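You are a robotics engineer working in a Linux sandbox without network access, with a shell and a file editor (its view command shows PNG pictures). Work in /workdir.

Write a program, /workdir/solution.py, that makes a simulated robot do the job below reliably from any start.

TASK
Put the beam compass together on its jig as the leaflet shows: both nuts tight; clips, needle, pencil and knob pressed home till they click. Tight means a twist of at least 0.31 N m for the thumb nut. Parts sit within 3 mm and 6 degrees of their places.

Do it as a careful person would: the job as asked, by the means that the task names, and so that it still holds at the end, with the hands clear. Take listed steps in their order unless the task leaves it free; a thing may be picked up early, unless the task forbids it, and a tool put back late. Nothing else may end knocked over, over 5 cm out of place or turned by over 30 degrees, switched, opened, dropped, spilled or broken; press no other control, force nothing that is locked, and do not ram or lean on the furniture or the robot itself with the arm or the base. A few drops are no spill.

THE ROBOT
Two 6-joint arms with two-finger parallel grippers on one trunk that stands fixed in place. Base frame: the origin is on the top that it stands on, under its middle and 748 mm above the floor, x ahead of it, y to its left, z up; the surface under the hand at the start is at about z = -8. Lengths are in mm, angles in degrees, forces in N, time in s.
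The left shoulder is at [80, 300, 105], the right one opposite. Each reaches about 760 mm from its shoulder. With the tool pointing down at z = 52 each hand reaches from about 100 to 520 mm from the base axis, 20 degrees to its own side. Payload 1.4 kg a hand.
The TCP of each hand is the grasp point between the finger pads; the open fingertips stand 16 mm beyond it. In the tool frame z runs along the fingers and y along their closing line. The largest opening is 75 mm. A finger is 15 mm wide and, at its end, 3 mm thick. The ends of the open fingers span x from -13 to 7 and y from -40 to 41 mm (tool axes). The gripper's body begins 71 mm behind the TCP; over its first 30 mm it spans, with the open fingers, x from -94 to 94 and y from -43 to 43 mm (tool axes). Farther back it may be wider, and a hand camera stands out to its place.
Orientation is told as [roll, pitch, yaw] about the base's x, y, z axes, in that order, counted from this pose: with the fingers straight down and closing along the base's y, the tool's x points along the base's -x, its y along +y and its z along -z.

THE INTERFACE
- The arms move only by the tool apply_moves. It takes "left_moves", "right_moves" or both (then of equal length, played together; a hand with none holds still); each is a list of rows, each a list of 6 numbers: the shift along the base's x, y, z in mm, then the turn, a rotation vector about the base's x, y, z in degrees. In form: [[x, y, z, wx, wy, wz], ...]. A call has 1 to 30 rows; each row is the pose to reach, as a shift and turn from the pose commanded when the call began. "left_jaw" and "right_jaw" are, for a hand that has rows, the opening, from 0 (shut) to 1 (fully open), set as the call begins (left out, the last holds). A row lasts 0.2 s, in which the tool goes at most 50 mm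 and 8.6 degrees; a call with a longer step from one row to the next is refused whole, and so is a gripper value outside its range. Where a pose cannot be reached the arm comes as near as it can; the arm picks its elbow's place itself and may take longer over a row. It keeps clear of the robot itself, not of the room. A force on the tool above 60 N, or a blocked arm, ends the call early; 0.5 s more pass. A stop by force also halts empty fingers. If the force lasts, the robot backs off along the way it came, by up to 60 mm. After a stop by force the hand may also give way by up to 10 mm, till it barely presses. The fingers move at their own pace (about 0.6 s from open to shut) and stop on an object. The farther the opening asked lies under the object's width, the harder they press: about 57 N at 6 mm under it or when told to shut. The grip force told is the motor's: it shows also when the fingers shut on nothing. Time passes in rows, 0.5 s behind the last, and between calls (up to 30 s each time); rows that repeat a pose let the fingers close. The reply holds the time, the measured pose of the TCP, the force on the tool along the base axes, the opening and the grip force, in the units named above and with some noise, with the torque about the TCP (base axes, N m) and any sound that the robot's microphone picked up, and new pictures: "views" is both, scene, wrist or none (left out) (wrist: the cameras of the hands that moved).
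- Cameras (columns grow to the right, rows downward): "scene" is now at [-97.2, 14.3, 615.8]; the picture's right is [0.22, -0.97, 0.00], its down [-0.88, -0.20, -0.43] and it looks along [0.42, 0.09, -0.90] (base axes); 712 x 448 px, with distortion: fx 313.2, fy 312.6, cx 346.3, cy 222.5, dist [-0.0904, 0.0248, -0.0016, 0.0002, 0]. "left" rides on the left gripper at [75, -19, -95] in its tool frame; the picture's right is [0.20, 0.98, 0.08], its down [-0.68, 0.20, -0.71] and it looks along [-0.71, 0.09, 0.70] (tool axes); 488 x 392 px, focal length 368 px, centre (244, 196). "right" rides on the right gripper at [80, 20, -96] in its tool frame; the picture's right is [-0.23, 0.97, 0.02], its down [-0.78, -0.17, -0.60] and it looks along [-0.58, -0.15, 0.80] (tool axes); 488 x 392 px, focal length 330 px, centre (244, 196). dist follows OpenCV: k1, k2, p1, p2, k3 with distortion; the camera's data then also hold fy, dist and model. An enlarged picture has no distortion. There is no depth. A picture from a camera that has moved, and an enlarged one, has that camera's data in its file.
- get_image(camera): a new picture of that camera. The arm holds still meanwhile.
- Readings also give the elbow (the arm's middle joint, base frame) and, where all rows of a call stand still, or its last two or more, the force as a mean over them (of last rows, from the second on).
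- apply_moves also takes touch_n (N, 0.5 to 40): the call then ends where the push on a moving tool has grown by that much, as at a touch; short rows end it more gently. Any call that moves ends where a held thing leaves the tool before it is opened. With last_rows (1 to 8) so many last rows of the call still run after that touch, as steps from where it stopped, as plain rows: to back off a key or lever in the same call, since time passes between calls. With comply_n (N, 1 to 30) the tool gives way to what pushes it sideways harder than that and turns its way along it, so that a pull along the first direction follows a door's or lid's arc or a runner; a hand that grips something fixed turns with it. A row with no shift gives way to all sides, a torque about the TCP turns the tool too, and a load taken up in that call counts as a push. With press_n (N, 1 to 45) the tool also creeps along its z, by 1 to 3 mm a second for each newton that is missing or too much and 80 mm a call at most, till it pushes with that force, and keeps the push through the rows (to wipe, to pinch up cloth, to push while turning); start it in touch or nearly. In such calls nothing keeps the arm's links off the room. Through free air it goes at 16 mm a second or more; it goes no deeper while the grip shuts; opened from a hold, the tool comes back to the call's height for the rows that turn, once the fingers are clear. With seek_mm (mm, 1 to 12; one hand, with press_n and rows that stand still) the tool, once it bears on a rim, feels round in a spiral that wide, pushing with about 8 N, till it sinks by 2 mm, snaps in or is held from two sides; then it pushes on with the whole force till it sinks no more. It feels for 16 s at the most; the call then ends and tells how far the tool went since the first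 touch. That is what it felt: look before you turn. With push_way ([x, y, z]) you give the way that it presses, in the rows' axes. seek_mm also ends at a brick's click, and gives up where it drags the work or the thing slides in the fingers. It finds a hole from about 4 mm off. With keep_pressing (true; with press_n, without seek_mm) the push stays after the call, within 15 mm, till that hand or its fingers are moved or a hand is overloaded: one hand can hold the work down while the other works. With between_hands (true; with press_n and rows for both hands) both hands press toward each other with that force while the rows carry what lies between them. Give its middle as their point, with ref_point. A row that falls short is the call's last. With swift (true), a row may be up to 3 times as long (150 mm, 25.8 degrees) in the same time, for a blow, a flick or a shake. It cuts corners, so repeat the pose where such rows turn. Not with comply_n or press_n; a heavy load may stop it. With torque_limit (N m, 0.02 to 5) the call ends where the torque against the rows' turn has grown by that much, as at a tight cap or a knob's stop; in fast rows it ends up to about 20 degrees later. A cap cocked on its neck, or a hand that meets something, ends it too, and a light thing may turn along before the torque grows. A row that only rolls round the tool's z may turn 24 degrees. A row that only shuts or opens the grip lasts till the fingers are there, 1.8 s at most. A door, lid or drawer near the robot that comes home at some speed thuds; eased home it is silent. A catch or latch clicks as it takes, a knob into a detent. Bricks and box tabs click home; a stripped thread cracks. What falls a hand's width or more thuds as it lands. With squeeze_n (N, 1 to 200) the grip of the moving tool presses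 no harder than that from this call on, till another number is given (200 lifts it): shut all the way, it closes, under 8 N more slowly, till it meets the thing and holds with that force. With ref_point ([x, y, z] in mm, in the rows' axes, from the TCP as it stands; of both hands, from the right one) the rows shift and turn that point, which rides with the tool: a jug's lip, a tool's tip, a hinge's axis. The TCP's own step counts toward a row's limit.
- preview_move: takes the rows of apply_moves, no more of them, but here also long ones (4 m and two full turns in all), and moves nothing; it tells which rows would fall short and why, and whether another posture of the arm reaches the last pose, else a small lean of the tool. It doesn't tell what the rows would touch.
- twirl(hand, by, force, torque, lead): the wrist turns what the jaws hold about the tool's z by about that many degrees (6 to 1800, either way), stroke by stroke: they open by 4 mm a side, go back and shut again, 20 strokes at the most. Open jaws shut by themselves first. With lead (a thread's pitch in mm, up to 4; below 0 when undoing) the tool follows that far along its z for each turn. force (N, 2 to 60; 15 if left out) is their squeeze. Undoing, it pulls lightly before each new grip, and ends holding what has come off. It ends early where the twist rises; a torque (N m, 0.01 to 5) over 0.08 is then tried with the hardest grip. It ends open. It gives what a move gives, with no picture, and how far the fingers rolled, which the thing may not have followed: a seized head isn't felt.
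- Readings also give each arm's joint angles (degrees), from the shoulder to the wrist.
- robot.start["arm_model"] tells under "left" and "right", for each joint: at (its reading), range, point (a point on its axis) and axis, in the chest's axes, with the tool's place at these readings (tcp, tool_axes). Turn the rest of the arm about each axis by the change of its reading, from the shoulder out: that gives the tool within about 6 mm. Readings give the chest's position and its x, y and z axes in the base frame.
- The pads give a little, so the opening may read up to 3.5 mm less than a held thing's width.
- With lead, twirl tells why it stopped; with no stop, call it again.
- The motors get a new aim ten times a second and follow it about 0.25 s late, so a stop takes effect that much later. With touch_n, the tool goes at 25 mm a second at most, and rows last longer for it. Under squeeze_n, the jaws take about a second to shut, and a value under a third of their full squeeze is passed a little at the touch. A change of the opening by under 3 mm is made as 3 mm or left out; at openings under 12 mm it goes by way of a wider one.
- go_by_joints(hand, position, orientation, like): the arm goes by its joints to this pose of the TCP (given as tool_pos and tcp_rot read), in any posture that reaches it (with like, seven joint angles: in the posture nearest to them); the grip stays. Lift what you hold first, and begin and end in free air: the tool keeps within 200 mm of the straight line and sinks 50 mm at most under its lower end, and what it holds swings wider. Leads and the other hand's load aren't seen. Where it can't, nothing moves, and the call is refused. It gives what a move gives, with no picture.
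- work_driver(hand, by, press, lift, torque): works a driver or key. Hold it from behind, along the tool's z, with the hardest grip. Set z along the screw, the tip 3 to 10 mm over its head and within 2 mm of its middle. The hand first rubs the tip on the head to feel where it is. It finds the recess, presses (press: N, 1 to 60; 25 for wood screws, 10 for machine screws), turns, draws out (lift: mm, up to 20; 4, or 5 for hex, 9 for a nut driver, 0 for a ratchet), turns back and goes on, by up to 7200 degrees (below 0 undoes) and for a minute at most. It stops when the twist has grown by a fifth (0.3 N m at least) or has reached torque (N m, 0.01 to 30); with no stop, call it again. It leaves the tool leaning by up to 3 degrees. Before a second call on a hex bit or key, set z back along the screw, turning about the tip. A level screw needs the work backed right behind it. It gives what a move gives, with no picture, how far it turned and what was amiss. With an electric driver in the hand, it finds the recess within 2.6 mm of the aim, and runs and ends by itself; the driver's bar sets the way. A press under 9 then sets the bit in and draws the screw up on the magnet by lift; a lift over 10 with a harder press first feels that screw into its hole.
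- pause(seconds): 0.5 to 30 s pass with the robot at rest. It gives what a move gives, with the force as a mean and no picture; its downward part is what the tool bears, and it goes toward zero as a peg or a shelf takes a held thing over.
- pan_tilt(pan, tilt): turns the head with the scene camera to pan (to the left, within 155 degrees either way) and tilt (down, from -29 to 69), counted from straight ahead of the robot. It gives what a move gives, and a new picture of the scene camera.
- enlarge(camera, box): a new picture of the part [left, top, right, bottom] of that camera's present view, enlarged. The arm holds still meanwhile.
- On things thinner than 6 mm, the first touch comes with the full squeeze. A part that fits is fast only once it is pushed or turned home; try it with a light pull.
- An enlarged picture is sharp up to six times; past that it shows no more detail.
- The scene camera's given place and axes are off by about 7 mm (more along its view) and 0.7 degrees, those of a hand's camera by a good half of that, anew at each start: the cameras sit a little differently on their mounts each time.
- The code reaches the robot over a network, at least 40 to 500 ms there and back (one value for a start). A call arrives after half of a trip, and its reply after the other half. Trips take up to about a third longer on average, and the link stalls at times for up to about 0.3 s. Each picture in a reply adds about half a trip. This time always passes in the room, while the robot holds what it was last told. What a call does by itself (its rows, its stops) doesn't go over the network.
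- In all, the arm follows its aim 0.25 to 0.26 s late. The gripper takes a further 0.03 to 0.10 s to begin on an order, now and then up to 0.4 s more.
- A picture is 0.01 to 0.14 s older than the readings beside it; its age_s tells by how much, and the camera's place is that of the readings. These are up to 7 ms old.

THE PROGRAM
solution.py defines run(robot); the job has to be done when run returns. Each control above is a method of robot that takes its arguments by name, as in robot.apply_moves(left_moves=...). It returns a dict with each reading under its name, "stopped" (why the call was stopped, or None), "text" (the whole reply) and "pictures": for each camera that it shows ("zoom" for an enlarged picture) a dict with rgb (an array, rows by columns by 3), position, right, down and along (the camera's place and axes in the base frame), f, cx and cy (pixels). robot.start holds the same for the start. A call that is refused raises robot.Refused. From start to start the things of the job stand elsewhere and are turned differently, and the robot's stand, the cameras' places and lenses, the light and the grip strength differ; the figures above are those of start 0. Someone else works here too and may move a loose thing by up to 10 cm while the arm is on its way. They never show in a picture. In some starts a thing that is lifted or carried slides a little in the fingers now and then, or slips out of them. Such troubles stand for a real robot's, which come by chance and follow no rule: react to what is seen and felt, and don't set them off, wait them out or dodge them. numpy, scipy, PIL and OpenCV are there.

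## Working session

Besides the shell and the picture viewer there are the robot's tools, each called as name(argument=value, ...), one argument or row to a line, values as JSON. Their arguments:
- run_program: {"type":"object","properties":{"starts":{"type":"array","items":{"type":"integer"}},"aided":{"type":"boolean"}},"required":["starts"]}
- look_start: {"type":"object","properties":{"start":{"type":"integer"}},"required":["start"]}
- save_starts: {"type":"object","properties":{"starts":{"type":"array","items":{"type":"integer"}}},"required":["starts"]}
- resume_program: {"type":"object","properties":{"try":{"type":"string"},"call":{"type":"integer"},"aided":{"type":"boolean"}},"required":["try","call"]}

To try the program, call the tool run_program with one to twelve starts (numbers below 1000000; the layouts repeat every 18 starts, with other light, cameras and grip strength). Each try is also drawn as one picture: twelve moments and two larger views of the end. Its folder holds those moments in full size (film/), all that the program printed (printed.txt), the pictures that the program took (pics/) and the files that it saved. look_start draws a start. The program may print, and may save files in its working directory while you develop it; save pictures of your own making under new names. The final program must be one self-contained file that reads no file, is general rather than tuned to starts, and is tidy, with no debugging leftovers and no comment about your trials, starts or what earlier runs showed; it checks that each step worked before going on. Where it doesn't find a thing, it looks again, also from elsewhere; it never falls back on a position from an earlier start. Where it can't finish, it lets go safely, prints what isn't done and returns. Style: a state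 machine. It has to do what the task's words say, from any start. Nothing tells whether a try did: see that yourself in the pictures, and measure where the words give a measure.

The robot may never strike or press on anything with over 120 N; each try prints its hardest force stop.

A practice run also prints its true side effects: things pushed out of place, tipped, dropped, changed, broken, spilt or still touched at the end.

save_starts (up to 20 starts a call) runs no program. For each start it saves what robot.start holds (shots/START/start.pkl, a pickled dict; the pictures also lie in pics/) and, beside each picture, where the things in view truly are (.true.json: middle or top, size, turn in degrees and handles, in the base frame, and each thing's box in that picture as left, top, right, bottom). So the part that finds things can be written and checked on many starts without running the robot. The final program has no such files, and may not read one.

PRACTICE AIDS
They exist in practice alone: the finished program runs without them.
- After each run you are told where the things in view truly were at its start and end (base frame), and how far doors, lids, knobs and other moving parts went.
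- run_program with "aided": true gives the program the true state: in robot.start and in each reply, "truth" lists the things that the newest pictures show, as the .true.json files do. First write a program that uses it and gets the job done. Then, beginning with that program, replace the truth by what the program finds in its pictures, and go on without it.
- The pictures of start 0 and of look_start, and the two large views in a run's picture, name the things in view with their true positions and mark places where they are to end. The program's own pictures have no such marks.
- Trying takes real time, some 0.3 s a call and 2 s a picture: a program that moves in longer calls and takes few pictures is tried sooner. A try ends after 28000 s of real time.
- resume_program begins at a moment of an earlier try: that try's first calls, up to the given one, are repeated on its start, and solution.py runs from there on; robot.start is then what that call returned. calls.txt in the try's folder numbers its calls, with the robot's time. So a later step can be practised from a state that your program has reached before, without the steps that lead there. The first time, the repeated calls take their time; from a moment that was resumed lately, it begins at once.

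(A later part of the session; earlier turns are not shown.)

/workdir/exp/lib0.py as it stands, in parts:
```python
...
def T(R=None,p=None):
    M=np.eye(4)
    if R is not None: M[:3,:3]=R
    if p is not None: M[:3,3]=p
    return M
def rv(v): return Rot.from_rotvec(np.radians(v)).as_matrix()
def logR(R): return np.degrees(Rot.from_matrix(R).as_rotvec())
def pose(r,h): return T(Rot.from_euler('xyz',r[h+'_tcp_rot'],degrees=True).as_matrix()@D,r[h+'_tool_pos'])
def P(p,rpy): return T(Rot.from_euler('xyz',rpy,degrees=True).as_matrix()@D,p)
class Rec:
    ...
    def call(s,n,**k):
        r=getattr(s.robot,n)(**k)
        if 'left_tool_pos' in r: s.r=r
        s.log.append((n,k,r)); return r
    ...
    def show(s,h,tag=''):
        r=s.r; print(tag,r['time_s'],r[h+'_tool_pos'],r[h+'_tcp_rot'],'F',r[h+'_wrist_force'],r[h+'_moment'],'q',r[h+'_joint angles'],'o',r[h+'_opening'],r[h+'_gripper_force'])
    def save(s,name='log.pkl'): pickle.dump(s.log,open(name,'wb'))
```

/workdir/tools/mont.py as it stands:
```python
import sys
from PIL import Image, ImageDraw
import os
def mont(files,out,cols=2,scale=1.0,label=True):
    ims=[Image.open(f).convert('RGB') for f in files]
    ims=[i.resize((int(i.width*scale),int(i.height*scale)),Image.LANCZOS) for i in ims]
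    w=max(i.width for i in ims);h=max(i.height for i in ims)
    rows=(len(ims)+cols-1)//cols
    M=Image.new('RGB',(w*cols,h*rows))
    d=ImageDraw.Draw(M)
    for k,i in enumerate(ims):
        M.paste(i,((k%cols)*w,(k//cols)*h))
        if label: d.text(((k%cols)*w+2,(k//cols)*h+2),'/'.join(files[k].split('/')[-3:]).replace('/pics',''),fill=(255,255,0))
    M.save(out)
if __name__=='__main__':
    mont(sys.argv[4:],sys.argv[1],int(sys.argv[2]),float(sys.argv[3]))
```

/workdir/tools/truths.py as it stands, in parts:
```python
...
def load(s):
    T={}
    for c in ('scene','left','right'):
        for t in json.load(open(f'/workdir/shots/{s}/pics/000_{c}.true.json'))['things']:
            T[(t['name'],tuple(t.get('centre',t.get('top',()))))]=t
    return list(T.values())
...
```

```bash
cd /workdir; d=$(ls -d runs/* | tail -1); ls $d $d/pics; cut -c1-700 $d/printed.txt
```

```text
runs/005_start0:
calls.txt
film
film.png
log.pkl
pics
printed.txt
solution.py

runs/005_start0/pics:
000_left.json
000_left.png
000_right.json
000_right.png
000_scene.json
000_scene.png
077_left.json
077_left.png
078_left.json
078_left.png
079_left.json
079_left.png
081_left.json
081_left.png
082_zoom.json
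082_zoom.png
/workdir/runs/005_start0 2
 2.0 [328.6, 149.3, 121.3] [-0.2, 1.7, -0.9] F [6.6, -2.3, 2.4] [-0.03, 0.08, -0.07] q [25.4, 17.9, 0.0, 84.9, 78.6, 89.1, 24.5] o 75.0 0.1
time_s: 2.0
left_tool_pos: [328.6, 149.3, 121.3]
left_tcp_rot: [-0.2, 1.7, -0.9]
left_wrist_force: [6.6, -2.3, 2.4]
left_moment: [-0.03, 0.08, -0.07]
left_opening: 75.0
left_gripper_force: 0.1
left_joint angles: [25.4, 17.9, 0.0, 84.9, 78.6, 89.1, 24.5]
left_elbow: [151.1, 255.9, 355.8]
right_tool_pos: [395.5, -293.1, 125.1]
right_tcp_rot: [0.9, 1.6, -0.4]
right_wrist_force: [-0.2, 0.1, -0.5]
right_moment: [0.0, 0.03, -0.01]
right_opening: 75.0
right_gripper_force: 0.2
right_joint angles: [0.6, 25.8, 0.0, 73.0, 82.7, 89.1, 1.0]
right_elbow: [195.2, -299.1, 343.3]
left joints allow a turn about the tool's z of: [150.0, -90.0]
chest position: [-0.0, 0.2, 105.1]
chest axes: [[1.0, 0.0, 0.0], [0.0, 1.0, 0.0], [0.0, 0.0, 1.0]]
head pan, tilt: [12.9, 64.8]
iter 3.0 [330.8, 150.3, 125.1] [0.1, 0.1, 0.1] F [6.5, -3.1, 2.3] [-0.02, 0.11, -0.12] q [25.5, 16.9, 0.0, 85.0, 78.2, 90.1, 25.6] o 75.0 0.0
iter 4.0 [331.1, 150.1, 125.0] [0.2, 0.0, 0.3] F [4.7, -1.8, 2.1] [-0.06, 0.09, -0.05] q [25.5, 16.9, 0.0, 85.0, 78.1, 90.1, 25.8] o 75.0 0.0
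iter 5.0 [329.7, 150.4, 125.3] [0.1, 0.0, 0.3] F [6.8, -1.9, 2.2] [-0.02, 0.08, -0.05] q [25.5, 16.6, 0.0, 85.4, 78.0, 90.1, 25.8] o 75.0 0.1
ax0 1 6.0 [329.8, 150.4, 125.3] [0.1, 0.0, 0.3] F [6.5, -1.7, 1.8] [-0.01, 0.1, -0.07] q [25.5, 16.6, 0.0, 85.4, 78.0, 90.1, 25.8] o 75.0 0.1
ax0 1 7.0 [329.9, 150.6, 125.2] [0.1, 0.0, 0.3] F [4.9, -1.8, 2.1] [-0.01, 0.08, -0.01] q [25.4, 16.6, 0.0, 85.4, 78.0, 90.1, 25.8] o 75.0 0.1
ax0 1 8.0 [329.9, 150.6, 125.2] [0.1, 0.0, 0.3] F [4.7, -2.2, 2.8] [-0.01, 0.09, -0.04] q [25.4, 16.6, 0.0, 85.4, 78.0, 90.1, 25.8] o 75.0 0.1
ax0 1 9.0 [330.1, 150.9, 125.2] [0.1, 0.0, 0.3] F [0.5, 0.7, -0.5] [-0.01, 0.13, 0.0] q [25.4, 16.7, 0.0, 85.4, 78.0, 90.1, 25.7] o 75.0 0.0
ax0 1 10.0 [330.4, 151.3, 125.2] [0.1, 0.0, 0.4] F [-0.2, -0.7, -0.9] [-0.01, 0.08, 0.02] q [25.3, 16.7, 0.0, 85.4, 78.0, 90.1, 25.7] o 75.0 0.1
ax0 1 11.0 [330.5, 151.4, 125.2] [0.1, 0.0, 0.4] F [-2.3, 1.6, -2.3] [-0.02, 0.1, 0.03] q [25.3, 16.7, 0.0, 85.4, 78.0, 90.1, 25.7] o 75.0 0.0
ax0 1 12.0 [330.3, 151.1, 125.2] [0.1, 0.0, 0.3] F [-2.9, 0.8, -2.7] [0.02, 0.05, -0.04] q [25.4, 16.7, 0.0, 85.4, 78.0, 90.1, 25.7] o 75.0 0.0
ax0 1 13.0 [331.3, 150.9, 126.0] [0.0, -0.2, 0.4] F [-4.4, 1.7, -3.2] [-0.03, 0.08, -0.05] q [25.3, 16.7, 0.0, 85.1, 78.0, 90.1, 25.7] o 75.0 0.1
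ax0 1 14.0 [332.2, 150.5, 126.7] [-0.1, -0.4, 0.4] F [-4.7, 1.7, -2.8] [-0.01, 0.07, -0.03] q [25.3, 16.7, 0.0, 84.9, 78.0, 90.1, 25.7] o 75.0 0.0
ax0 1 15.0 [332.7, 150.7, 126.9] [-0.1, -0.4, 0.5] F [-5.1, 1.3, -3.8] [-0.02, 0.06, 0.03] q [25.2, 16.7, 0.0, 84.8, 78.0, 90.1, 25.7] o 75.0 0.0
ax0 -1 16.0 [332.8, 151.0, 126.9] [-0.1, -0.4, 0.5] F [-4.9, 2.2, -2.7] [-0.02, 0.04, 0.02] q [25.2, 16.7, 0.0, 84.8, 78.0, 90.1, 25.7] o 75.0 0.2
ax0 -1 17.0 [332.5, 150.6, 127.0] [-0.1, -0.5, 0.4] F [-3.0, 1.0, -1.7] [-0.07, 0.04, 0.04] q [25.3, 16.7, 0.0, 84.8, 78.0, 90.1, 25.7] o 75.0 0.2
ax0 -1 18.0 [332.5, 150.8, 127.1] [-0.1, -0.4, 0.4] F [-3.2, 1.3, -2.1] [-0.01, 0.04, 0.02] q [25.3, 16.7, 0.0, 84.8, 78.0, 90.1, 25.7] o 75.0 0.0
ax0 -1 19.0 [332.3, 150.1, 127.1] [-0.1, -0.5, 0.3] F [-0.3, 0.0, -0.7] [-0.05, 0.08, 0.01] q [25.4, 16.7, 0.0, 84.9, 78.0, 90.1, 25.7] o 75.0 0.0
ax0 -1 20.0 [332.2, 150.0, 127.1] [-0.1, -0.5, 0.3] F [2.7, -0.5, 0.3] [-0.01, 0.07, 0.01] q [25.4, 16.7, 0.0, 84.9, 78.0, 90.1, 25.7] o 75.0 0.0
ax0 -1 21.0 [332.0, 149.7, 127.2] [-0.1, -0.5, 0.3] F [3.4, -0.4, 1.5] [-0.01, 0.07, -0.01] q [25.5, 16.6, 0.0, 84.9, 78.0, 90.1, 25.7] o 75.0 0.1
ax0 -1 22.0 [331.9, 149.6, 127.2] [-0.1, -0.5, 0.2] F [5.4, -2.9, 2.5] [-0.05, 0.07, 0.0] q [25.5, 16.6, 0.0, 84.9, 78.0, 90.1, 25.7] o 75.0 0.1
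ax0 -1 23.0 [331.9, 149.6, 127.2] [-0.1, -0.5, 0.2] F [5.9, -2.2, 1.7] [-0.02, 0.13, -0.01] q [25.5, 16.6, 0.0, 84.9, 78.0, 90.1, 25.7] o 75.0 0.0
ax0 -1 24.0 [331.3, 150.0, 126.7] [-0.1, -0.3, 0.2] F [5.8, -1.5, 2.3] [-0.03, 0.05, -0.02] q [25.5, 16.6, 0.0, 85.1, 78.0, 90.1, 25.7] o 75.0 0.0
ax0 -1 25.0 [329.9, 150.5, 125.6] [0.1, -0.1, 0.2] F [7.6, -2.3, 2.3] [-0.03, 0.06, -0.03] q [25.5, 16.5, 0.0, 85.4, 78.0, 90.1, 25.7] o 75.0 0.1
ax1 1 26.0 [329.9, 150.5, 125.6] [0.1, -0.1, 0.2] F [6.0, -3.1, 2.3] [-0.01, 0.1, 0.0] q [25.5, 16.5, 0.0, 85.4, 78.0, 90.1, 25.7] o 75.0 0.0
ax1 1 27.0 [328.8, 151.2, 125.2] [0.1, 0.0, 0.3] F [6.6, -3.2, 3.0] [-0.01, 0.1, 0.03] q [25.4, 16.3, 0.0, 85.8, 77.8, 90.1, 25.7] o 75.0 0.0
ax1 1 28.0 [329.0, 151.6, 125.6] [0.1, -0.1, 0.4] F [7.0, -3.4, 2.6] [-0.01, 0.09, -0.03] q [25.3, 16.3, 0.0, 85.8, 77.8, 90.1, 25.7] o 75.0 0.1
ax1 1 29.0 [328.9, 152.2, 124.9] [0.1, 0.0, 0.4] F [5.6, -3.6, 1.9] [0.05, 0.12, 0.04] q [25.2, 16.3, 0.0, 86.0, 77.8, 90.1, 25.7] o 75.0 0.0
ax1 1 30.0 [328.5, 152.8, 125.6] [0.1, -0.1, 0.5] F [6.7, -3.0, 2.3] [-0.03, 0.1, 0.03] q [25.2, 16.0, 0.0, 86.1, 77.8, 90.1, 25.7] o 75.0 0.0
ax1 1 31.0 [328.3, 153.1, 124.0] [0.1, -0.1, 0.5] F [5.6, -3.7, 2.6] [0.03, 0.09, 0.06] q [25.2, 16.0, 0.0, 86.5, 77.5, 90.1, 25.7] o 75.0 0.0
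ax1 1 32.0 [328.9, 154.0, 124.2] [0.1, -0.1, 0.7] F [5.2, -4.2, 2.6] [-0.03, 0.12, 0.05] q [25.0, 15.9, 0.0, 86.5, 77.5, 90.1, 25.6] o 75.0 0.0
ax1 1 33.0 [328.7, 154.4, 124.9] [0.0, -0.2, 0.7] F [6.0, -3.4, 2.1] [-0.02, 0.11, 0.06] q [24.9, 15.8, 0.0, 86.6, 77.5, 90.1, 25.6] o 75.0 0.0
ax1 1 34.0 [329.2, 155.7, 124.5] [0.0, -0.2, 0.9] F [5.6, -3.2, 3.1] [-0.02, 0.08, 0.06] q [24.7, 15.8, 0.0, 86.6, 77.4, 90.1, 25.6] o 75.0 0.0
ax1 1 35.0 [329.2, 156.8, 125.3] [0.0, -0.3, 1.0] F [6.3, -3.9, 2.2] [-0.02, 0.09, 0.08] q [24.5, 15.6, 0.0, 86.7, 77.5, 90.1, 25.5] o 75.0 0.1
ax1 -1 36.0 [329.2, 156.7, 125.2] [0.0, -0.3, 1.0] F [6.1, -3.4, 2.9] [-0.02, 0.02, 0.05] q [24.5, 15.6, 0.0, 86.7, 77.5, 90.1, 25.5] o 75.0 0.0
ax1 -1 37.0 [329.0, 156.5, 125.2] [0.0, -0.3, 0.9] F [6.0, -2.9, 2.3] [0.0, 0.12, 0.04] q [24.5, 15.6, 0.0, 86.7, 77.5, 90.1, 25.5] o 75.0 0.1
ax1 -1 38.0 [328.9, 156.2, 125.4] [0.0, -0.3, 0.9] F [4.6, -2.3, 1.5] [-0.01, 0.07, 0.04] q [24.6, 15.6, 0.0, 86.7, 77.5, 90.1, 25.5] o 75.0 0.1
ax1 -1 39.0 [328.9, 156.2, 125.4] [0.0, -0.3, 0.9] F [5.0, -2.2, 2.1] [0.0, 0.1, 0.03] q [24.6, 15.6, 0.0, 86.7, 77.5, 90.1, 25.5] o 75.0 0.1
ax1 -1 40.0 [328.8, 155.9, 125.4] [0.0, -0.3, 0.8] F [3.3, -1.4, 1.3] [-0.02, 0.1, 0.01] q [24.7, 15.6, 0.0, 86.7, 77.5, 90.1, 25.5] o 75.0 0.1
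ax1 -1 41.1 [328.5, 155.3, 125.5] [0.0, -0.3, 0.7] F [2.0, -1.0, 0.6] [-0.04, 0.08, 0.01] q [24.8, 15.6, 0.0, 86.7, 77.5, 90.1, 25.5] o 75.0 0.1
ax1 -1 42.1 [328.5, 155.2, 125.4] [0.0, -0.3, 0.7] F [4.2, -1.2, 1.9] [-0.04, 0.08, -0.02] q [24.8, 15.6, 0.0, 86.7, 77.5, 90.1, 25.6] o 75.0 0.1
ax1 -1 43.1 [327.9, 154.2, 125.2] [0.0, -0.3, 0.5] F [4.2, -0.7, 1.3] [-0.01, 0.1, 0.01] q [25.0, 15.6, 0.0, 86.7, 77.5, 90.1, 25.6] o 75.0 0.0
ax1 -1 44.1 [327.5, 153.2, 125.3] [0.0, -0.3, 0.4] F [3.5, 0.2, 0.4] [0.02, 0.08, -0.01] q [25.2, 15.6, 0.0, 86.7, 77.5, 90.1, 25.6] o 75.0 0.0
ax1 -1 45.1 [326.8, 152.1, 125.3] [0.0, -0.3, 0.2] F [2.3, -0.1, 0.3] [-0.01, 0.04, -0.03] q [25.4, 15.6, 0.0, 86.7, 77.5, 90.1, 25.6] o 75.0 0.1
ax2 1 46.1 [326.9, 152.2, 125.3] [0.0, -0.3, 0.2] F [0.3, 0.5, -1.2] [-0.06, 0.06, -0.07] q [25.4, 15.6, 0.0, 86.7, 77.5, 90.1, 25.6] o 75.0 0.0
ax2 1 47.1 [326.8, 152.2, 125.4] [0.0, -0.3, 0.2] F [1.1, 0.5, -0.5] [-0.07, 0.05, -0.09] q [25.4, 15.6, 0.0, 86.7, 77.5, 90.1, 25.6] o 75.0 0.0
ax2 1 48.1 [326.7, 152.3, 125.4] [0.0, -0.2, 0.2] F [-2.3, 0.2, -2.6] [-0.03, 0.04, -0.05] q [25.4, 15.6, 0.0, 86.7, 77.5, 90.1, 25.6] o 75.0 0.0
ax2 1 49.1 [326.7, 152.3, 125.4] [0.0, -0.2, 0.2] F [-1.6, 0.2, -2.8] [-0.02, 0.04, -0.07] q [25.4, 15.6, 0.0, 86.7, 77.5, 90.1, 25.6] o 75.0 0.0
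ax2 1 50.1 [327.2, 151.8, 126.3] [-0.1, -0.4, 0.1] F [-1.6, 2.2, -3.8] [-0.06, -0.03, -0.06] q [25.5, 15.6, 0.0, 86.4, 77.6, 90.1, 25.6] o 75.0 0.0
ax2 1 51.1 [327.7, 151.5, 127.4] [-0.2, -0.5, 0.1] F [-2.3, 2.9, -4.0] [-0.09, -0.03, -0.03] q [25.5, 15.6, 0.0, 86.2, 77.7, 90.1, 25.6] o 75.0 0.0
ax2 1 52.1 [328.2, 151.2, 128.1] [-0.2, -0.6, 0.1] F [-2.6, 1.7, -3.4] [-0.07, -0.07, -0.07] q [25.5, 15.6, 0.0, 86.0, 77.8, 90.1, 25.6] o 75.0 0.0
ax2 1 53.1 [328.6, 150.9, 129.8] [-0.2, -0.7, 0.1] F [-2.3, 1.8, -2.4] [-0.08, -0.01, -0.07] q [25.5, 15.6, 0.0, 85.6, 78.1, 90.1, 25.6] o 75.0 0.1
ax2 1 54.1 [328.7, 150.9, 131.0] [-0.3, -0.8, 0.1] F [-2.7, 2.0, -3.1] [-0.09, -0.05, -0.08] q [25.5, 15.6, 0.0, 85.3, 78.3, 90.1, 25.6] o 75.0 0.0
ax2 1 55.1 [329.1, 150.7, 132.6] [-0.3, -0.9, 0.1] F [-0.8, 2.1, -2.7] [-0.1, -0.07, -0.09] q [25.5, 15.6, 0.0, 84.9, 78.5, 90.1, 25.6] o 75.0 0.0
ax2 -1 56.1 [329.3, 150.6, 132.5] [-0.3, -0.9, 0.1] F [-0.5, 1.0, -1.8] [-0.05, -0.04, -0.06] q [25.5, 15.6, 0.0, 84.9, 78.5, 90.1, 25.6] o 75.0 0.1
ax2 -1 57.1 [329.5, 150.5, 132.4] [-0.4, -1.0, 0.1] F [0.4, -0.3, -0.7] [-0.06, 0.03, -0.07] q [25.5, 15.6, 0.0, 84.9, 78.4, 90.1, 25.6] o 75.0 0.2
ax2 -1 58.1 [329.6, 150.6, 132.4] [-0.4, -1.0, 0.1] F [0.5, 1.0, -0.6] [-0.04, 0.04, 0.0] q [25.5, 15.6, 0.0, 84.9, 78.4, 90.1, 25.6] o 75.0 0.0
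ax2 -1 59.1 [329.6, 150.5, 132.4] [-0.4, -1.0, 0.1] F [2.3, -0.4, 0.3] [-0.02, 0.02, -0.06] q [25.5, 15.6, 0.0, 84.9, 78.4, 90.1, 25.6] o 75.0 0.0
ax2 -1 60.1 [329.6, 150.5, 132.4] [-0.4, -1.0, 0.1] F [1.5, -0.6, 0.2] [-0.03, 0.0, -0.05] q [25.5, 15.6, 0.0, 84.9, 78.4, 90.1, 25.6] o 75.0 0.1
ax2 -1 61.1 [329.7, 150.5, 132.3] [-0.4, -1.0, 0.1] F [3.0, -0.6, 2.1] [-0.03, 0.08, -0.03] q [25.5, 15.6, 0.0, 85.0, 78.3, 90.1, 25.6] o 75.0 0.1
ax2 -1 62.1 [329.7, 150.5, 132.3] [-0.4, -1.0, 0.1] F [5.2, -2.0, 2.3] [0.0, 0.08, -0.08] q [25.5, 15.6, 0.0, 85.0, 78.3, 90.1, 25.6] o 75.0 0.0
ax2 -1 63.1 [329.9, 150.5, 132.2] [-0.4, -1.1, 0.1] F [3.5, -2.3, 1.8] [0.01, 0.08, -0.03] q [25.5, 15.6, 0.0, 85.0, 78.3, 90.1, 25.6] o 75.0 0.1
ax2 -1 64.1 [329.7, 150.6, 130.7] [-0.4, -1.0, 0.1] F [4.9, -0.6, 2.4] [0.0, 0.07, -0.07] q [25.5, 15.6, 0.0, 85.3, 78.0, 90.1, 25.6] o 75.0 0.0
ax2 -1 65.1 [329.3, 150.7, 128.9] [-0.3, -0.9, 0.1] F [4.2, -0.8, 3.3] [0.02, 0.06, -0.07] q [25.5, 15.6, 0.0, 85.7, 77.8, 90.1, 25.6] o 75.0 0.0
real 39.8168511390686
taken dict_keys(['stopped', 'text', 'taken', 'truth', 'pictures']) dict_keys(['position', 'right', 'down', 'along', 'f', 'cx', 'cy', 'age_s', 'rgb'])
real 40.166428089141846
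 67.1 [329.2, 150.8, 128.2] [-0.3, -0.8, 0.1] F [4.2, -1.6, 2.0] [-0.05, 0.1, -0.08] q [25.5, 15.6, 0.0, 86.0, 77.5, 90.1, 25.6] o 45.1 0.0
 68.9 [329.2, 150.8, 128.1] [-0.3, -0.8, 0.1] F [3.3, -1.2, 1.5] [0.0, 0.09, -0.05] q [25.5, 15.6, 0.0, 86.0, 77.5, 90.1, 25.6] o 23.1 0.1
 70.8 [329.2, 150.8, 128.1] [-0.3, -0.8, 0.1] F [3.5, -0.8, 1.6] [-0.05, 0.08, -0.06] q [25.5, 15.6, 0.0, 86.0, 77.5, 90.1, 25.6] o 0.0 43.8
2.71 times; it has an f, cx and cy of its own dict_keys(['stopped', 'text', '2.71 times; it has an f, cx and cy of its own', 'truth', 'pictures']) dict_keys(['position', 'right', 'down', 'along', 'f', 'cx', 'cy', 'age_s', 'rgb'])
real 44.13369631767273
{'stopped': None, 'text': 'left hand would fall short: row 2 (row 2: joint 4 at its end (1 is at the shoulder); short by 100.0 mm and 0.0 degrees; no clear posture reaches the last pose from here; it does with the tool turned by [0.0, -30.0, 0.0] degrees about the base axes)', 'left hand would fall short': 'row 2 (row 2: joint 4 at its end (1 is at the shoulder); short by 100.0 mm and 0.0 degrees; no clear posture reaches the last pose from here; it does with the tool turned by [0.0, -30.0, 0.0] degrees about the base axes)', 'truth': [{'name': 'needle head', 'centre': [433.0, 241.0, 31.0], 'size': [25.0, 54.0, 58.0], 'yaw': 9.0, 'tilt': 0, 'foot_top_z': [2.0, 59.0]}, {'name': 'pencil head',
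```

```bash
cd /workdir; P=runs/005_start0/pics; python3 tools/mont.py tmp/a.png 3 1 $P/07*_left.png $P/081_left.png $P/082_zoom.png; python3 - <<'EOF'
import pickle
L=pickle.load(open('/workdir/runs/005_start0/log.pkl','rb'))
for n,k,r in L[-6:-1]:
    for c,p in r['pictures'].items(): print(c,{a:b for a,b in p.items() if a!='rgb'})
EOF
```

```text
left {'position': array([253.1, 132. , 222.7]), 'right': array([-0.2035,  0.9745, -0.0941]), 'down': array([0.6679, 0.2084, 0.7145]), 'along': array([ 0.7159,  0.0826, -0.6932]), 'f': 367.9, 'cx': 244.0, 'cy': 196.0, 'age_s': 0.076}
left {'position': array([252.8, 131.8, 221.6]), 'right': array([-0.2037,  0.9746, -0.0931]), 'down': array([0.6684, 0.208 , 0.7142]), 'along': array([ 0.7155,  0.0831, -0.6938]), 'f': 367.9, 'cx': 244.0, 'cy': 196.0, 'age_s': 0.096}
left {'position': array([252.8, 131.8, 221.6]), 'right': array([-0.2037,  0.9746, -0.093 ]), 'down': array([0.6684, 0.2079, 0.7141]), 'along': array([ 0.7154,  0.0832, -0.6938]), 'f': 367.9, 'cx': 244.0, 'cy': 196.0, 'age_s': 0.073}
left {'position': array([252.8, 131.8, 221.6]), 'right': array([-0.2037,  0.9746, -0.093 ]), 'down': array([0.6684, 0.2079, 0.7141]), 'along': array([ 0.7154,  0.0832, -0.6938]), 'f': 367.9, 'cx': 244.0, 'cy': 196.0, 'age_s': 0.093}
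zoom {'position': array([252.8, 131.8, 221.6]), 'right': array([-0.2037,  0.9746, -0.093 ]), 'down': array([0.6684, 0.2079, 0.7141]), 'along': array([ 0.7154,  0.0832, -0.6938]), 'f': 997.5, 'cx': 119.3, 'cy': 320.7, 'age_s': 0.09}
```

View /workdir/tmp/a.png

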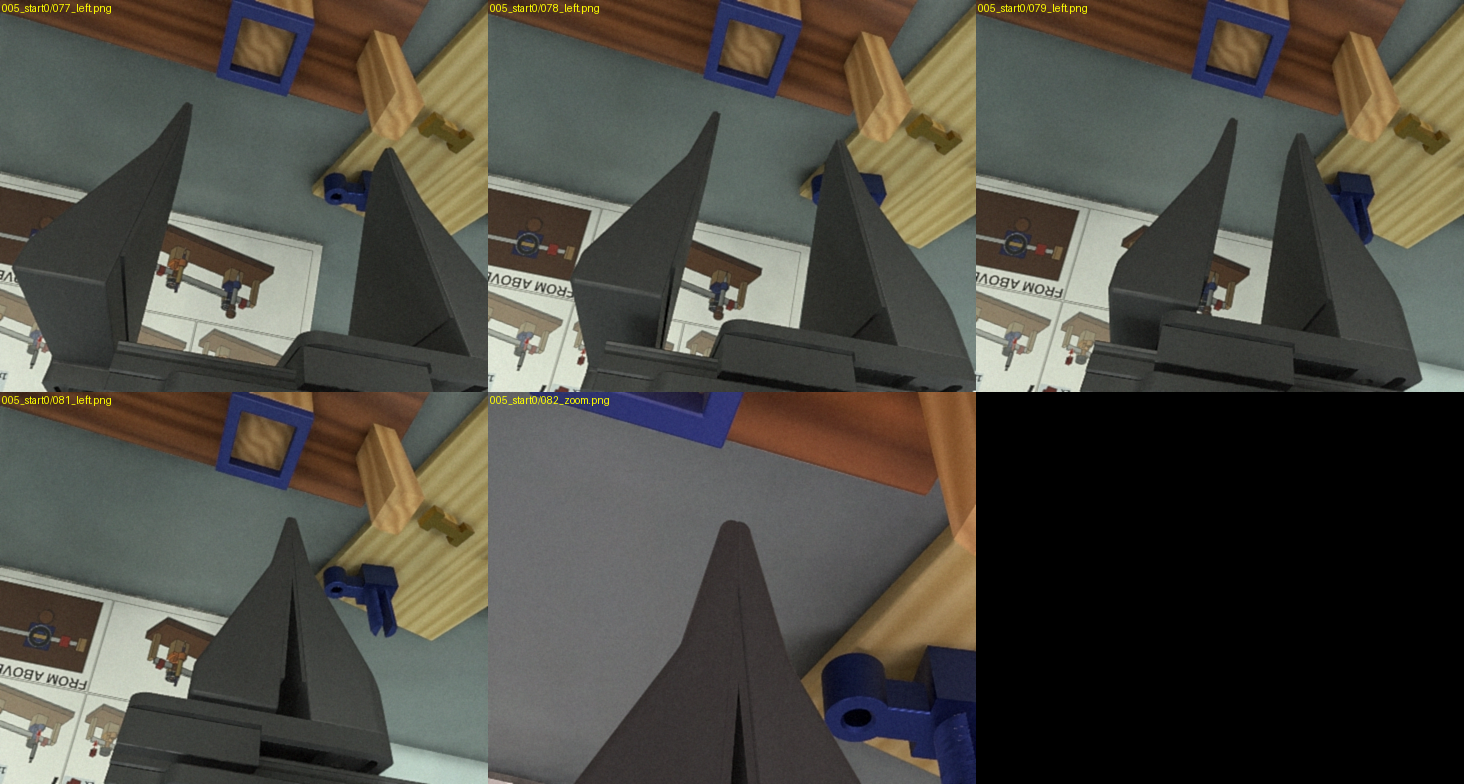

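```bash
cd /workdir; python3 - <<'EOF'
import pickle,numpy as np
exec(open('exp/lib0.py').read())
np.set_printoptions(precision=3,suppress=True,linewidth=150)
def chain(m,q):
    M=np.eye(4); pts=[];ax=[]
    for i in range(7):
        a=np.array(m['axis'][i]);p=np.array(m['point'][i])
        if i==2: continue
        pts.append(M[:3,:3]@p+M[:3,3]);ax.append(M[:3,:3]@a)
        R=rv(a/np.linalg.norm(a)*(q[i]-m['at'][i])); M=M@T(R,p-R@p)
    return np.array(pts),np.array(ax),M@T(np.array(m['tool_axes']).T,m['tcp'])
for s in (0,1,4):
  d=pickle.load(open(f'shots/{s}/start.pkl','rb'))
  for h in('left','right'):
    p,a,M=chain(d['arm_model'][h],[0,0,0,90,90,90,0])
    print(s,h,d['chest position']);print(np.c_[p,a]);print(M[:3])
L=pickle.load(open('runs/005_start0/log.pkl','rb'))
m=L[0][2]['arm_model']['left']
for n,k,r in L[1:60:10]:
    M=chain(m,r['left_joint angles'])[2]; print(M[:3,3]+r['chest position']-r['left_tool_pos'],logR(M[:3,:3]@pose(r,'left')[:3,:3].T))
for s in range(0,18,2):
  d=pickle.load(open(f'shots/{s}/start.pkl','rb')); print(d['chest position'],d['head pan, tilt'],d['pictures']['scene']['position'])
EOF
```

```text
0 left [-0.0, 0.2, 105.1]
[[ 60.    300.    -40.9     0.      0.     -1.   ]
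 [ 80.001 300.002  -0.     -0.      1.      0.   ]
 [ 80.049 299.936 263.999  -0.      1.      0.   ]
 [325.054 299.979 324.036  -0.      1.      0.   ]
 [364.487 299.973 250.016   1.      0.     -0.   ]
 [325.041 300.007 214.729   0.     -0.      1.   ]]
[[ -1.     -0.     -0.    280.996]
 [ -0.      1.      0.    300.032]
 [  0.     -0.     -1.     83.683]]
0 right [-0.0, 0.2, 105.1]
[[  60.    -300.     -40.9      0.       0.       1.   ]
 [  80.001 -299.995    0.       0.       1.       0.   ]
 [  80.037 -300.012  264.013    0.       1.      -0.   ]
 [ 325.023 -299.968  323.993    0.       1.      -0.   ]
 [ 364.491 -300.033  250.06    -1.       0.      -0.   ]
 [ 325.06  -299.981  214.747   -0.       0.      -1.   ]]
[[  -1.       0.      -0.     280.995]
 [   0.       1.       0.    -299.981]
 [  -0.       0.      -1.      83.748]]
1 left [-0.0, -0.0, 105.1]
[[ 60.    300.    -40.9     0.      0.     -1.   ]
 [ 79.994 299.969   0.      0.      1.      0.   ]
 [ 79.996 299.926 264.009   0.      1.      0.   ]
 [324.98  300.008 324.077   0.      1.      0.   ]
 [364.538 299.976 250.076   1.     -0.      0.   ]
 [324.989 300.031 214.773  -0.      0.      1.   ]]
[[ -1.      0.      0.    280.995]
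 [  0.      1.     -0.    300.056]
 [ -0.     -0.     -1.     83.755]]
1 right [-0.0, -0.0, 105.1]
[[  60.    -300.     -40.9      0.       0.       1.   ]
 [  80.001 -300.002   -0.      -0.       1.       0.   ]
 [  79.978 -299.981  264.008   -0.       1.      -0.   ]
 [ 324.963 -299.928  323.995   -0.       1.      -0.   ]
 [ 364.535 -300.013  250.014   -1.      -0.      -0.   ]
 [ 324.973 -300.028  214.767   -0.      -0.      -1.   ]]
[[  -1.      -0.      -0.     280.947]
 [  -0.       1.      -0.    -299.957]
 [   0.      -0.      -1.      83.781]]
4 left [0.1, -0.1, 105.2]
[[ 60.    300.    -40.9     0.      0.     -1.   ]
 [ 80.002 299.937   0.     -0.      1.      0.   ]
 [ 79.977 299.97  264.056  -0.      1.      0.   ]
 [325.017 299.954 324.032  -0.      1.      0.   ]
 [364.435 300.012 250.061   1.      0.      0.   ]
 [325.025 299.983 214.721  -0.     -0.      1.   ]]
[[ -1.     -0.      0.    280.986]
 [ -0.      1.      0.    300.07 ]
 [ -0.      0.     -1.     83.704]]
4 right [0.1, -0.1, 105.2]
[[  60.    -300.     -40.9      0.       0.       1.   ]
 [  80.002 -299.955    0.       0.       1.       0.   ]
 [  79.973 -300.023  264.044    0.       1.      -0.   ]
 [ 324.997 -299.936  324.037    0.       1.       0.   ]
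 [ 364.542 -300.029  249.981   -1.       0.       0.   ]
 [ 325.041 -300.033  214.728   -0.       0.      -1.   ]]
[[  -1.      -0.      -0.     280.943]
 [   0.       1.       0.    -299.977]
 [   0.       0.      -1.      83.702]]
[0.195 0.207 0.274] [-0.038 -0.046  0.019]
[-0.191  0.07  -0.221] [0.034 0.053 0.01 ]
[-0.258  0.243  0.144] [-0.026  0.012  0.011]
[-0.172  0.261  0.355] [-0.052 -0.028 -0.09 ]
[-0.101  0.386 -0.098] [0.003 0.082 0.11 ]
[-0.159  0.437  0.017] [0.031 0.022 0.012]
[-0.0, 0.2, 105.1] [12.9, 64.8] [-97.2  14.3 615.8]
[0.2, -0.1, 105.1] [4.0, 58.6] [-87.8   5.1 623.2]
[0.1, -0.1, 105.2] [5.5, 62.7] [-93.1   6.4 618.2]
[0.1, 0.0, 104.9] [0.7, 55.6] [-83.9   0.9 627.1]
[0.2, -0.0, 104.9] [8.6, 55.8] [-85.   11.4 626.9]
[-0.1, -0.1, 104.8] [4.9, 58.4] [-87.5   6.3 623.5]
[-0.0, 0.1, 105.0] [8.4, 64.4] [-95.7   9.4 616.3]
[0.0, 0.1, 105.1] [-1.3, 63.4] [-93.7  -1.5 617.4]
[-0.0, -0.1, 105.1] [-12.1, 55.5] [-85.4 -16.  627.3]
```

```bash
cd /workdir; cat >> exp/lib0.py <<'EOF'
def Rz(a): return rv([0,0,a])
def Ry(a): return rv([0,a,0])
def Rx(a): return rv([a,0,0])
LIM=np.array([[-145,145],[-88,118],[-88,85],[-178,-2],[-88,88],[-118,118]],float)
def ik(h,M):
    R=M[:3,:3]; W=M[:3,3]-166.3*R[:,2]-44*R[:,0]-[60,300 if h=='left' else -300,105]
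    q1=np.degrees(np.arctan2(W[1],W[0])); A=Rz(-q1)@R@D
    phi,q5,q6=Rot.from_matrix(A).as_euler('YXZ',degrees=True)
    u=np.hypot(W[0],W[1])-20+74*np.sin(np.radians(phi)); v=W[2]+74*np.cos(np.radians(phi))
    L=np.hypot(245,60); d=np.hypot(u,v)
    if d>264+L-3: return None
    q2=np.degrees(np.arctan2(u,v)-np.arccos((264**2+d*d-L*L)/(2*264*d)))
    e=np.degrees(np.arctan2(u-264*np.sin(np.radians(q2)),v-264*np.cos(np.radians(q2)))-np.arctan2(245,60))
    q=np.array([q1,q2,e-q2,phi-e,q5,q6])
    if np.any(q<LIM[:,0]+3) or np.any(q>LIM[:,1]-3): return None
    return q
def fk(h,q):
    M=T(Rz(q[0]),[60,300 if h=='left' else -300,105])@T(Ry(q[1]),[20,0,0])@T(Ry(q[2]),[0,0,264])@T(Ry(q[3]),[245,0,60])@T(Rx(q[4]),[0,0,-74])@T(Rz(q[5]))@T(D,[-44,0,-166.3])
    return M
def jmove(R,h,G,**k):
    C=R.cmd[h]; q0=ik(h,C); q1=ik(h,G)
    n=1
    while True:
        Ms=[fk(h,q0+(q1-q0)*i/n) for i in range(n+1)]
        if all(np.linalg.norm(a[:3,3]-b[:3,3])<35 and np.linalg.norm(logR(a[:3,:3]@b[:3,:3].T))<8 for a,b in zip(Ms,Ms[1:])): break
        n+=1
    Ms=Ms[1:]+[G]
    while Ms:
        ch=Ms[:30]; Ms=Ms[30:]
        rows=[[float(v) for v in np.r_[M[:3,3]-C[:3,3],logR(M[:3,:3]@C[:3,:3].T)]] for M in ch]
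        r=R.call('apply_moves',**{h+'_moves':rows},**(k if not Ms else {})); C=ch[-1]
        if r['stopped']: print('STOP',r['stopped'])
    R.cmd[h]=G
    return r
def campose(p): return T(np.c_[p['right'],p['down'],p['along']],p['position'])
def proj(p,X):
    c=(np.atleast_2d(X)-p['position'])@np.c_[p['right'],p['down'],p['along']]
    xy=c[:,:2]/c[:,2:]
    if 'dist' in p:
        k=p['dist']; r2=(xy**2).sum(1,keepdims=True); xy=xy*(1+k[0]*r2+k[1]*r2*r2)
    return xy*p['f']+[p['cx'],p['cy']],c[:,2]
def zoom(R,cam,p,X,rad):
    uv,z=proj(p,X); u,v=uv[0]; H,W=p['rgb'].shape[:2]
    hh=min(max(rad*p['f']/z[0],H/12),H/2); hw=hh*W/H
    u=np.clip(u,hw,W-hw); v=np.clip(v,hh,H-hh)
    return R.call('enlarge',camera=cam,box=[int(u-hw),int(v-hh),int(u+hw),int(v+hh)])
EOF
cat > exp/e2.py <<'EOF'
def run(robot):
    R=Rec(robot); t0=time.time(); rng=np.random.default_rng(1)
    R.cmd={h:pose(R.r,h) for h in('left','right')}
    X={h:np.linalg.inv(pose(R.r,h))@campose(R.r['pictures'][h]) for h in R.cmd}
    home=dict(R.cmd)
    sc=R.call('pan_tilt',pan=0,tilt=52)['pictures']['scene']
    J=np.array([310,57,40.])
    for y in (-100,0,100): zoom(R,'scene',sc,J+[0,y,0],80)
    for h,sg in (('left',1),('right',-1)):
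        jmove(R,h,P([330,sg*200,220],[0,-30,0]))
        # gripper portraits
        for rpy,jaw in (([0,-35,0],1),([0,-35,0],0),([-sg*75,0,-sg*90+sg*90],1),([0,-75,-sg*80],1)):
            G=P([330,sg*100,260],rpy)
            if ik(h,G) is None: print('no',rpy); continue
            jmove(R,h,G,**{h+'_jaw':jaw}); R.call('pause',seconds=0.5); R.show(h,'portrait')
            M=pose(R.r,h)
            zoom(R,'scene',sc,M[:3,3]-70*M[:3,2],130); zoom(R,'scene',sc,M[:3,3]-15*M[:3,2],50)
        jmove(R,h,P([330,sg*200,220],[0,-30,0]))
        G=[]
        while len(G)<22:
            M=P([rng.uniform(150,400),rng.uniform(-150,250),rng.uniform(130 if h=='left' else 170,230)],[rng.uniform(-50,50),rng.uniform(-35,35),rng.uniform(-120,120)])
            if ik(h,M) is None: continue
            C=M@X[h]; c=(np.array([J+[0,80,0],J-[0,80,0]])-C[:3,3])@C[:3,:3]; xy=c[:,:2]/c[:,2:]
            if (c[:,2]>0).all() and (abs(xy[:,0])<.55).all() and (xy[:,1]>-.45).all() and (xy[:,1]<0.0).all(): G.append(M)
        while G:
            q=ik(h,R.cmd[h]); G.sort(key=lambda M:np.linalg.norm(ik(h,M)-q)); M=G.pop(0)
            jmove(R,h,M,views='wrist'); R.show(h,'view'); print(np.round(ik(h,M),1),time.time()-t0)
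        jmove(R,h,P([330,sg*300,220],[0,-30,0]))
    R.save()
EOF
cat exp/lib0.py exp/e2.py > solution.py
```

```text
(no output)
```

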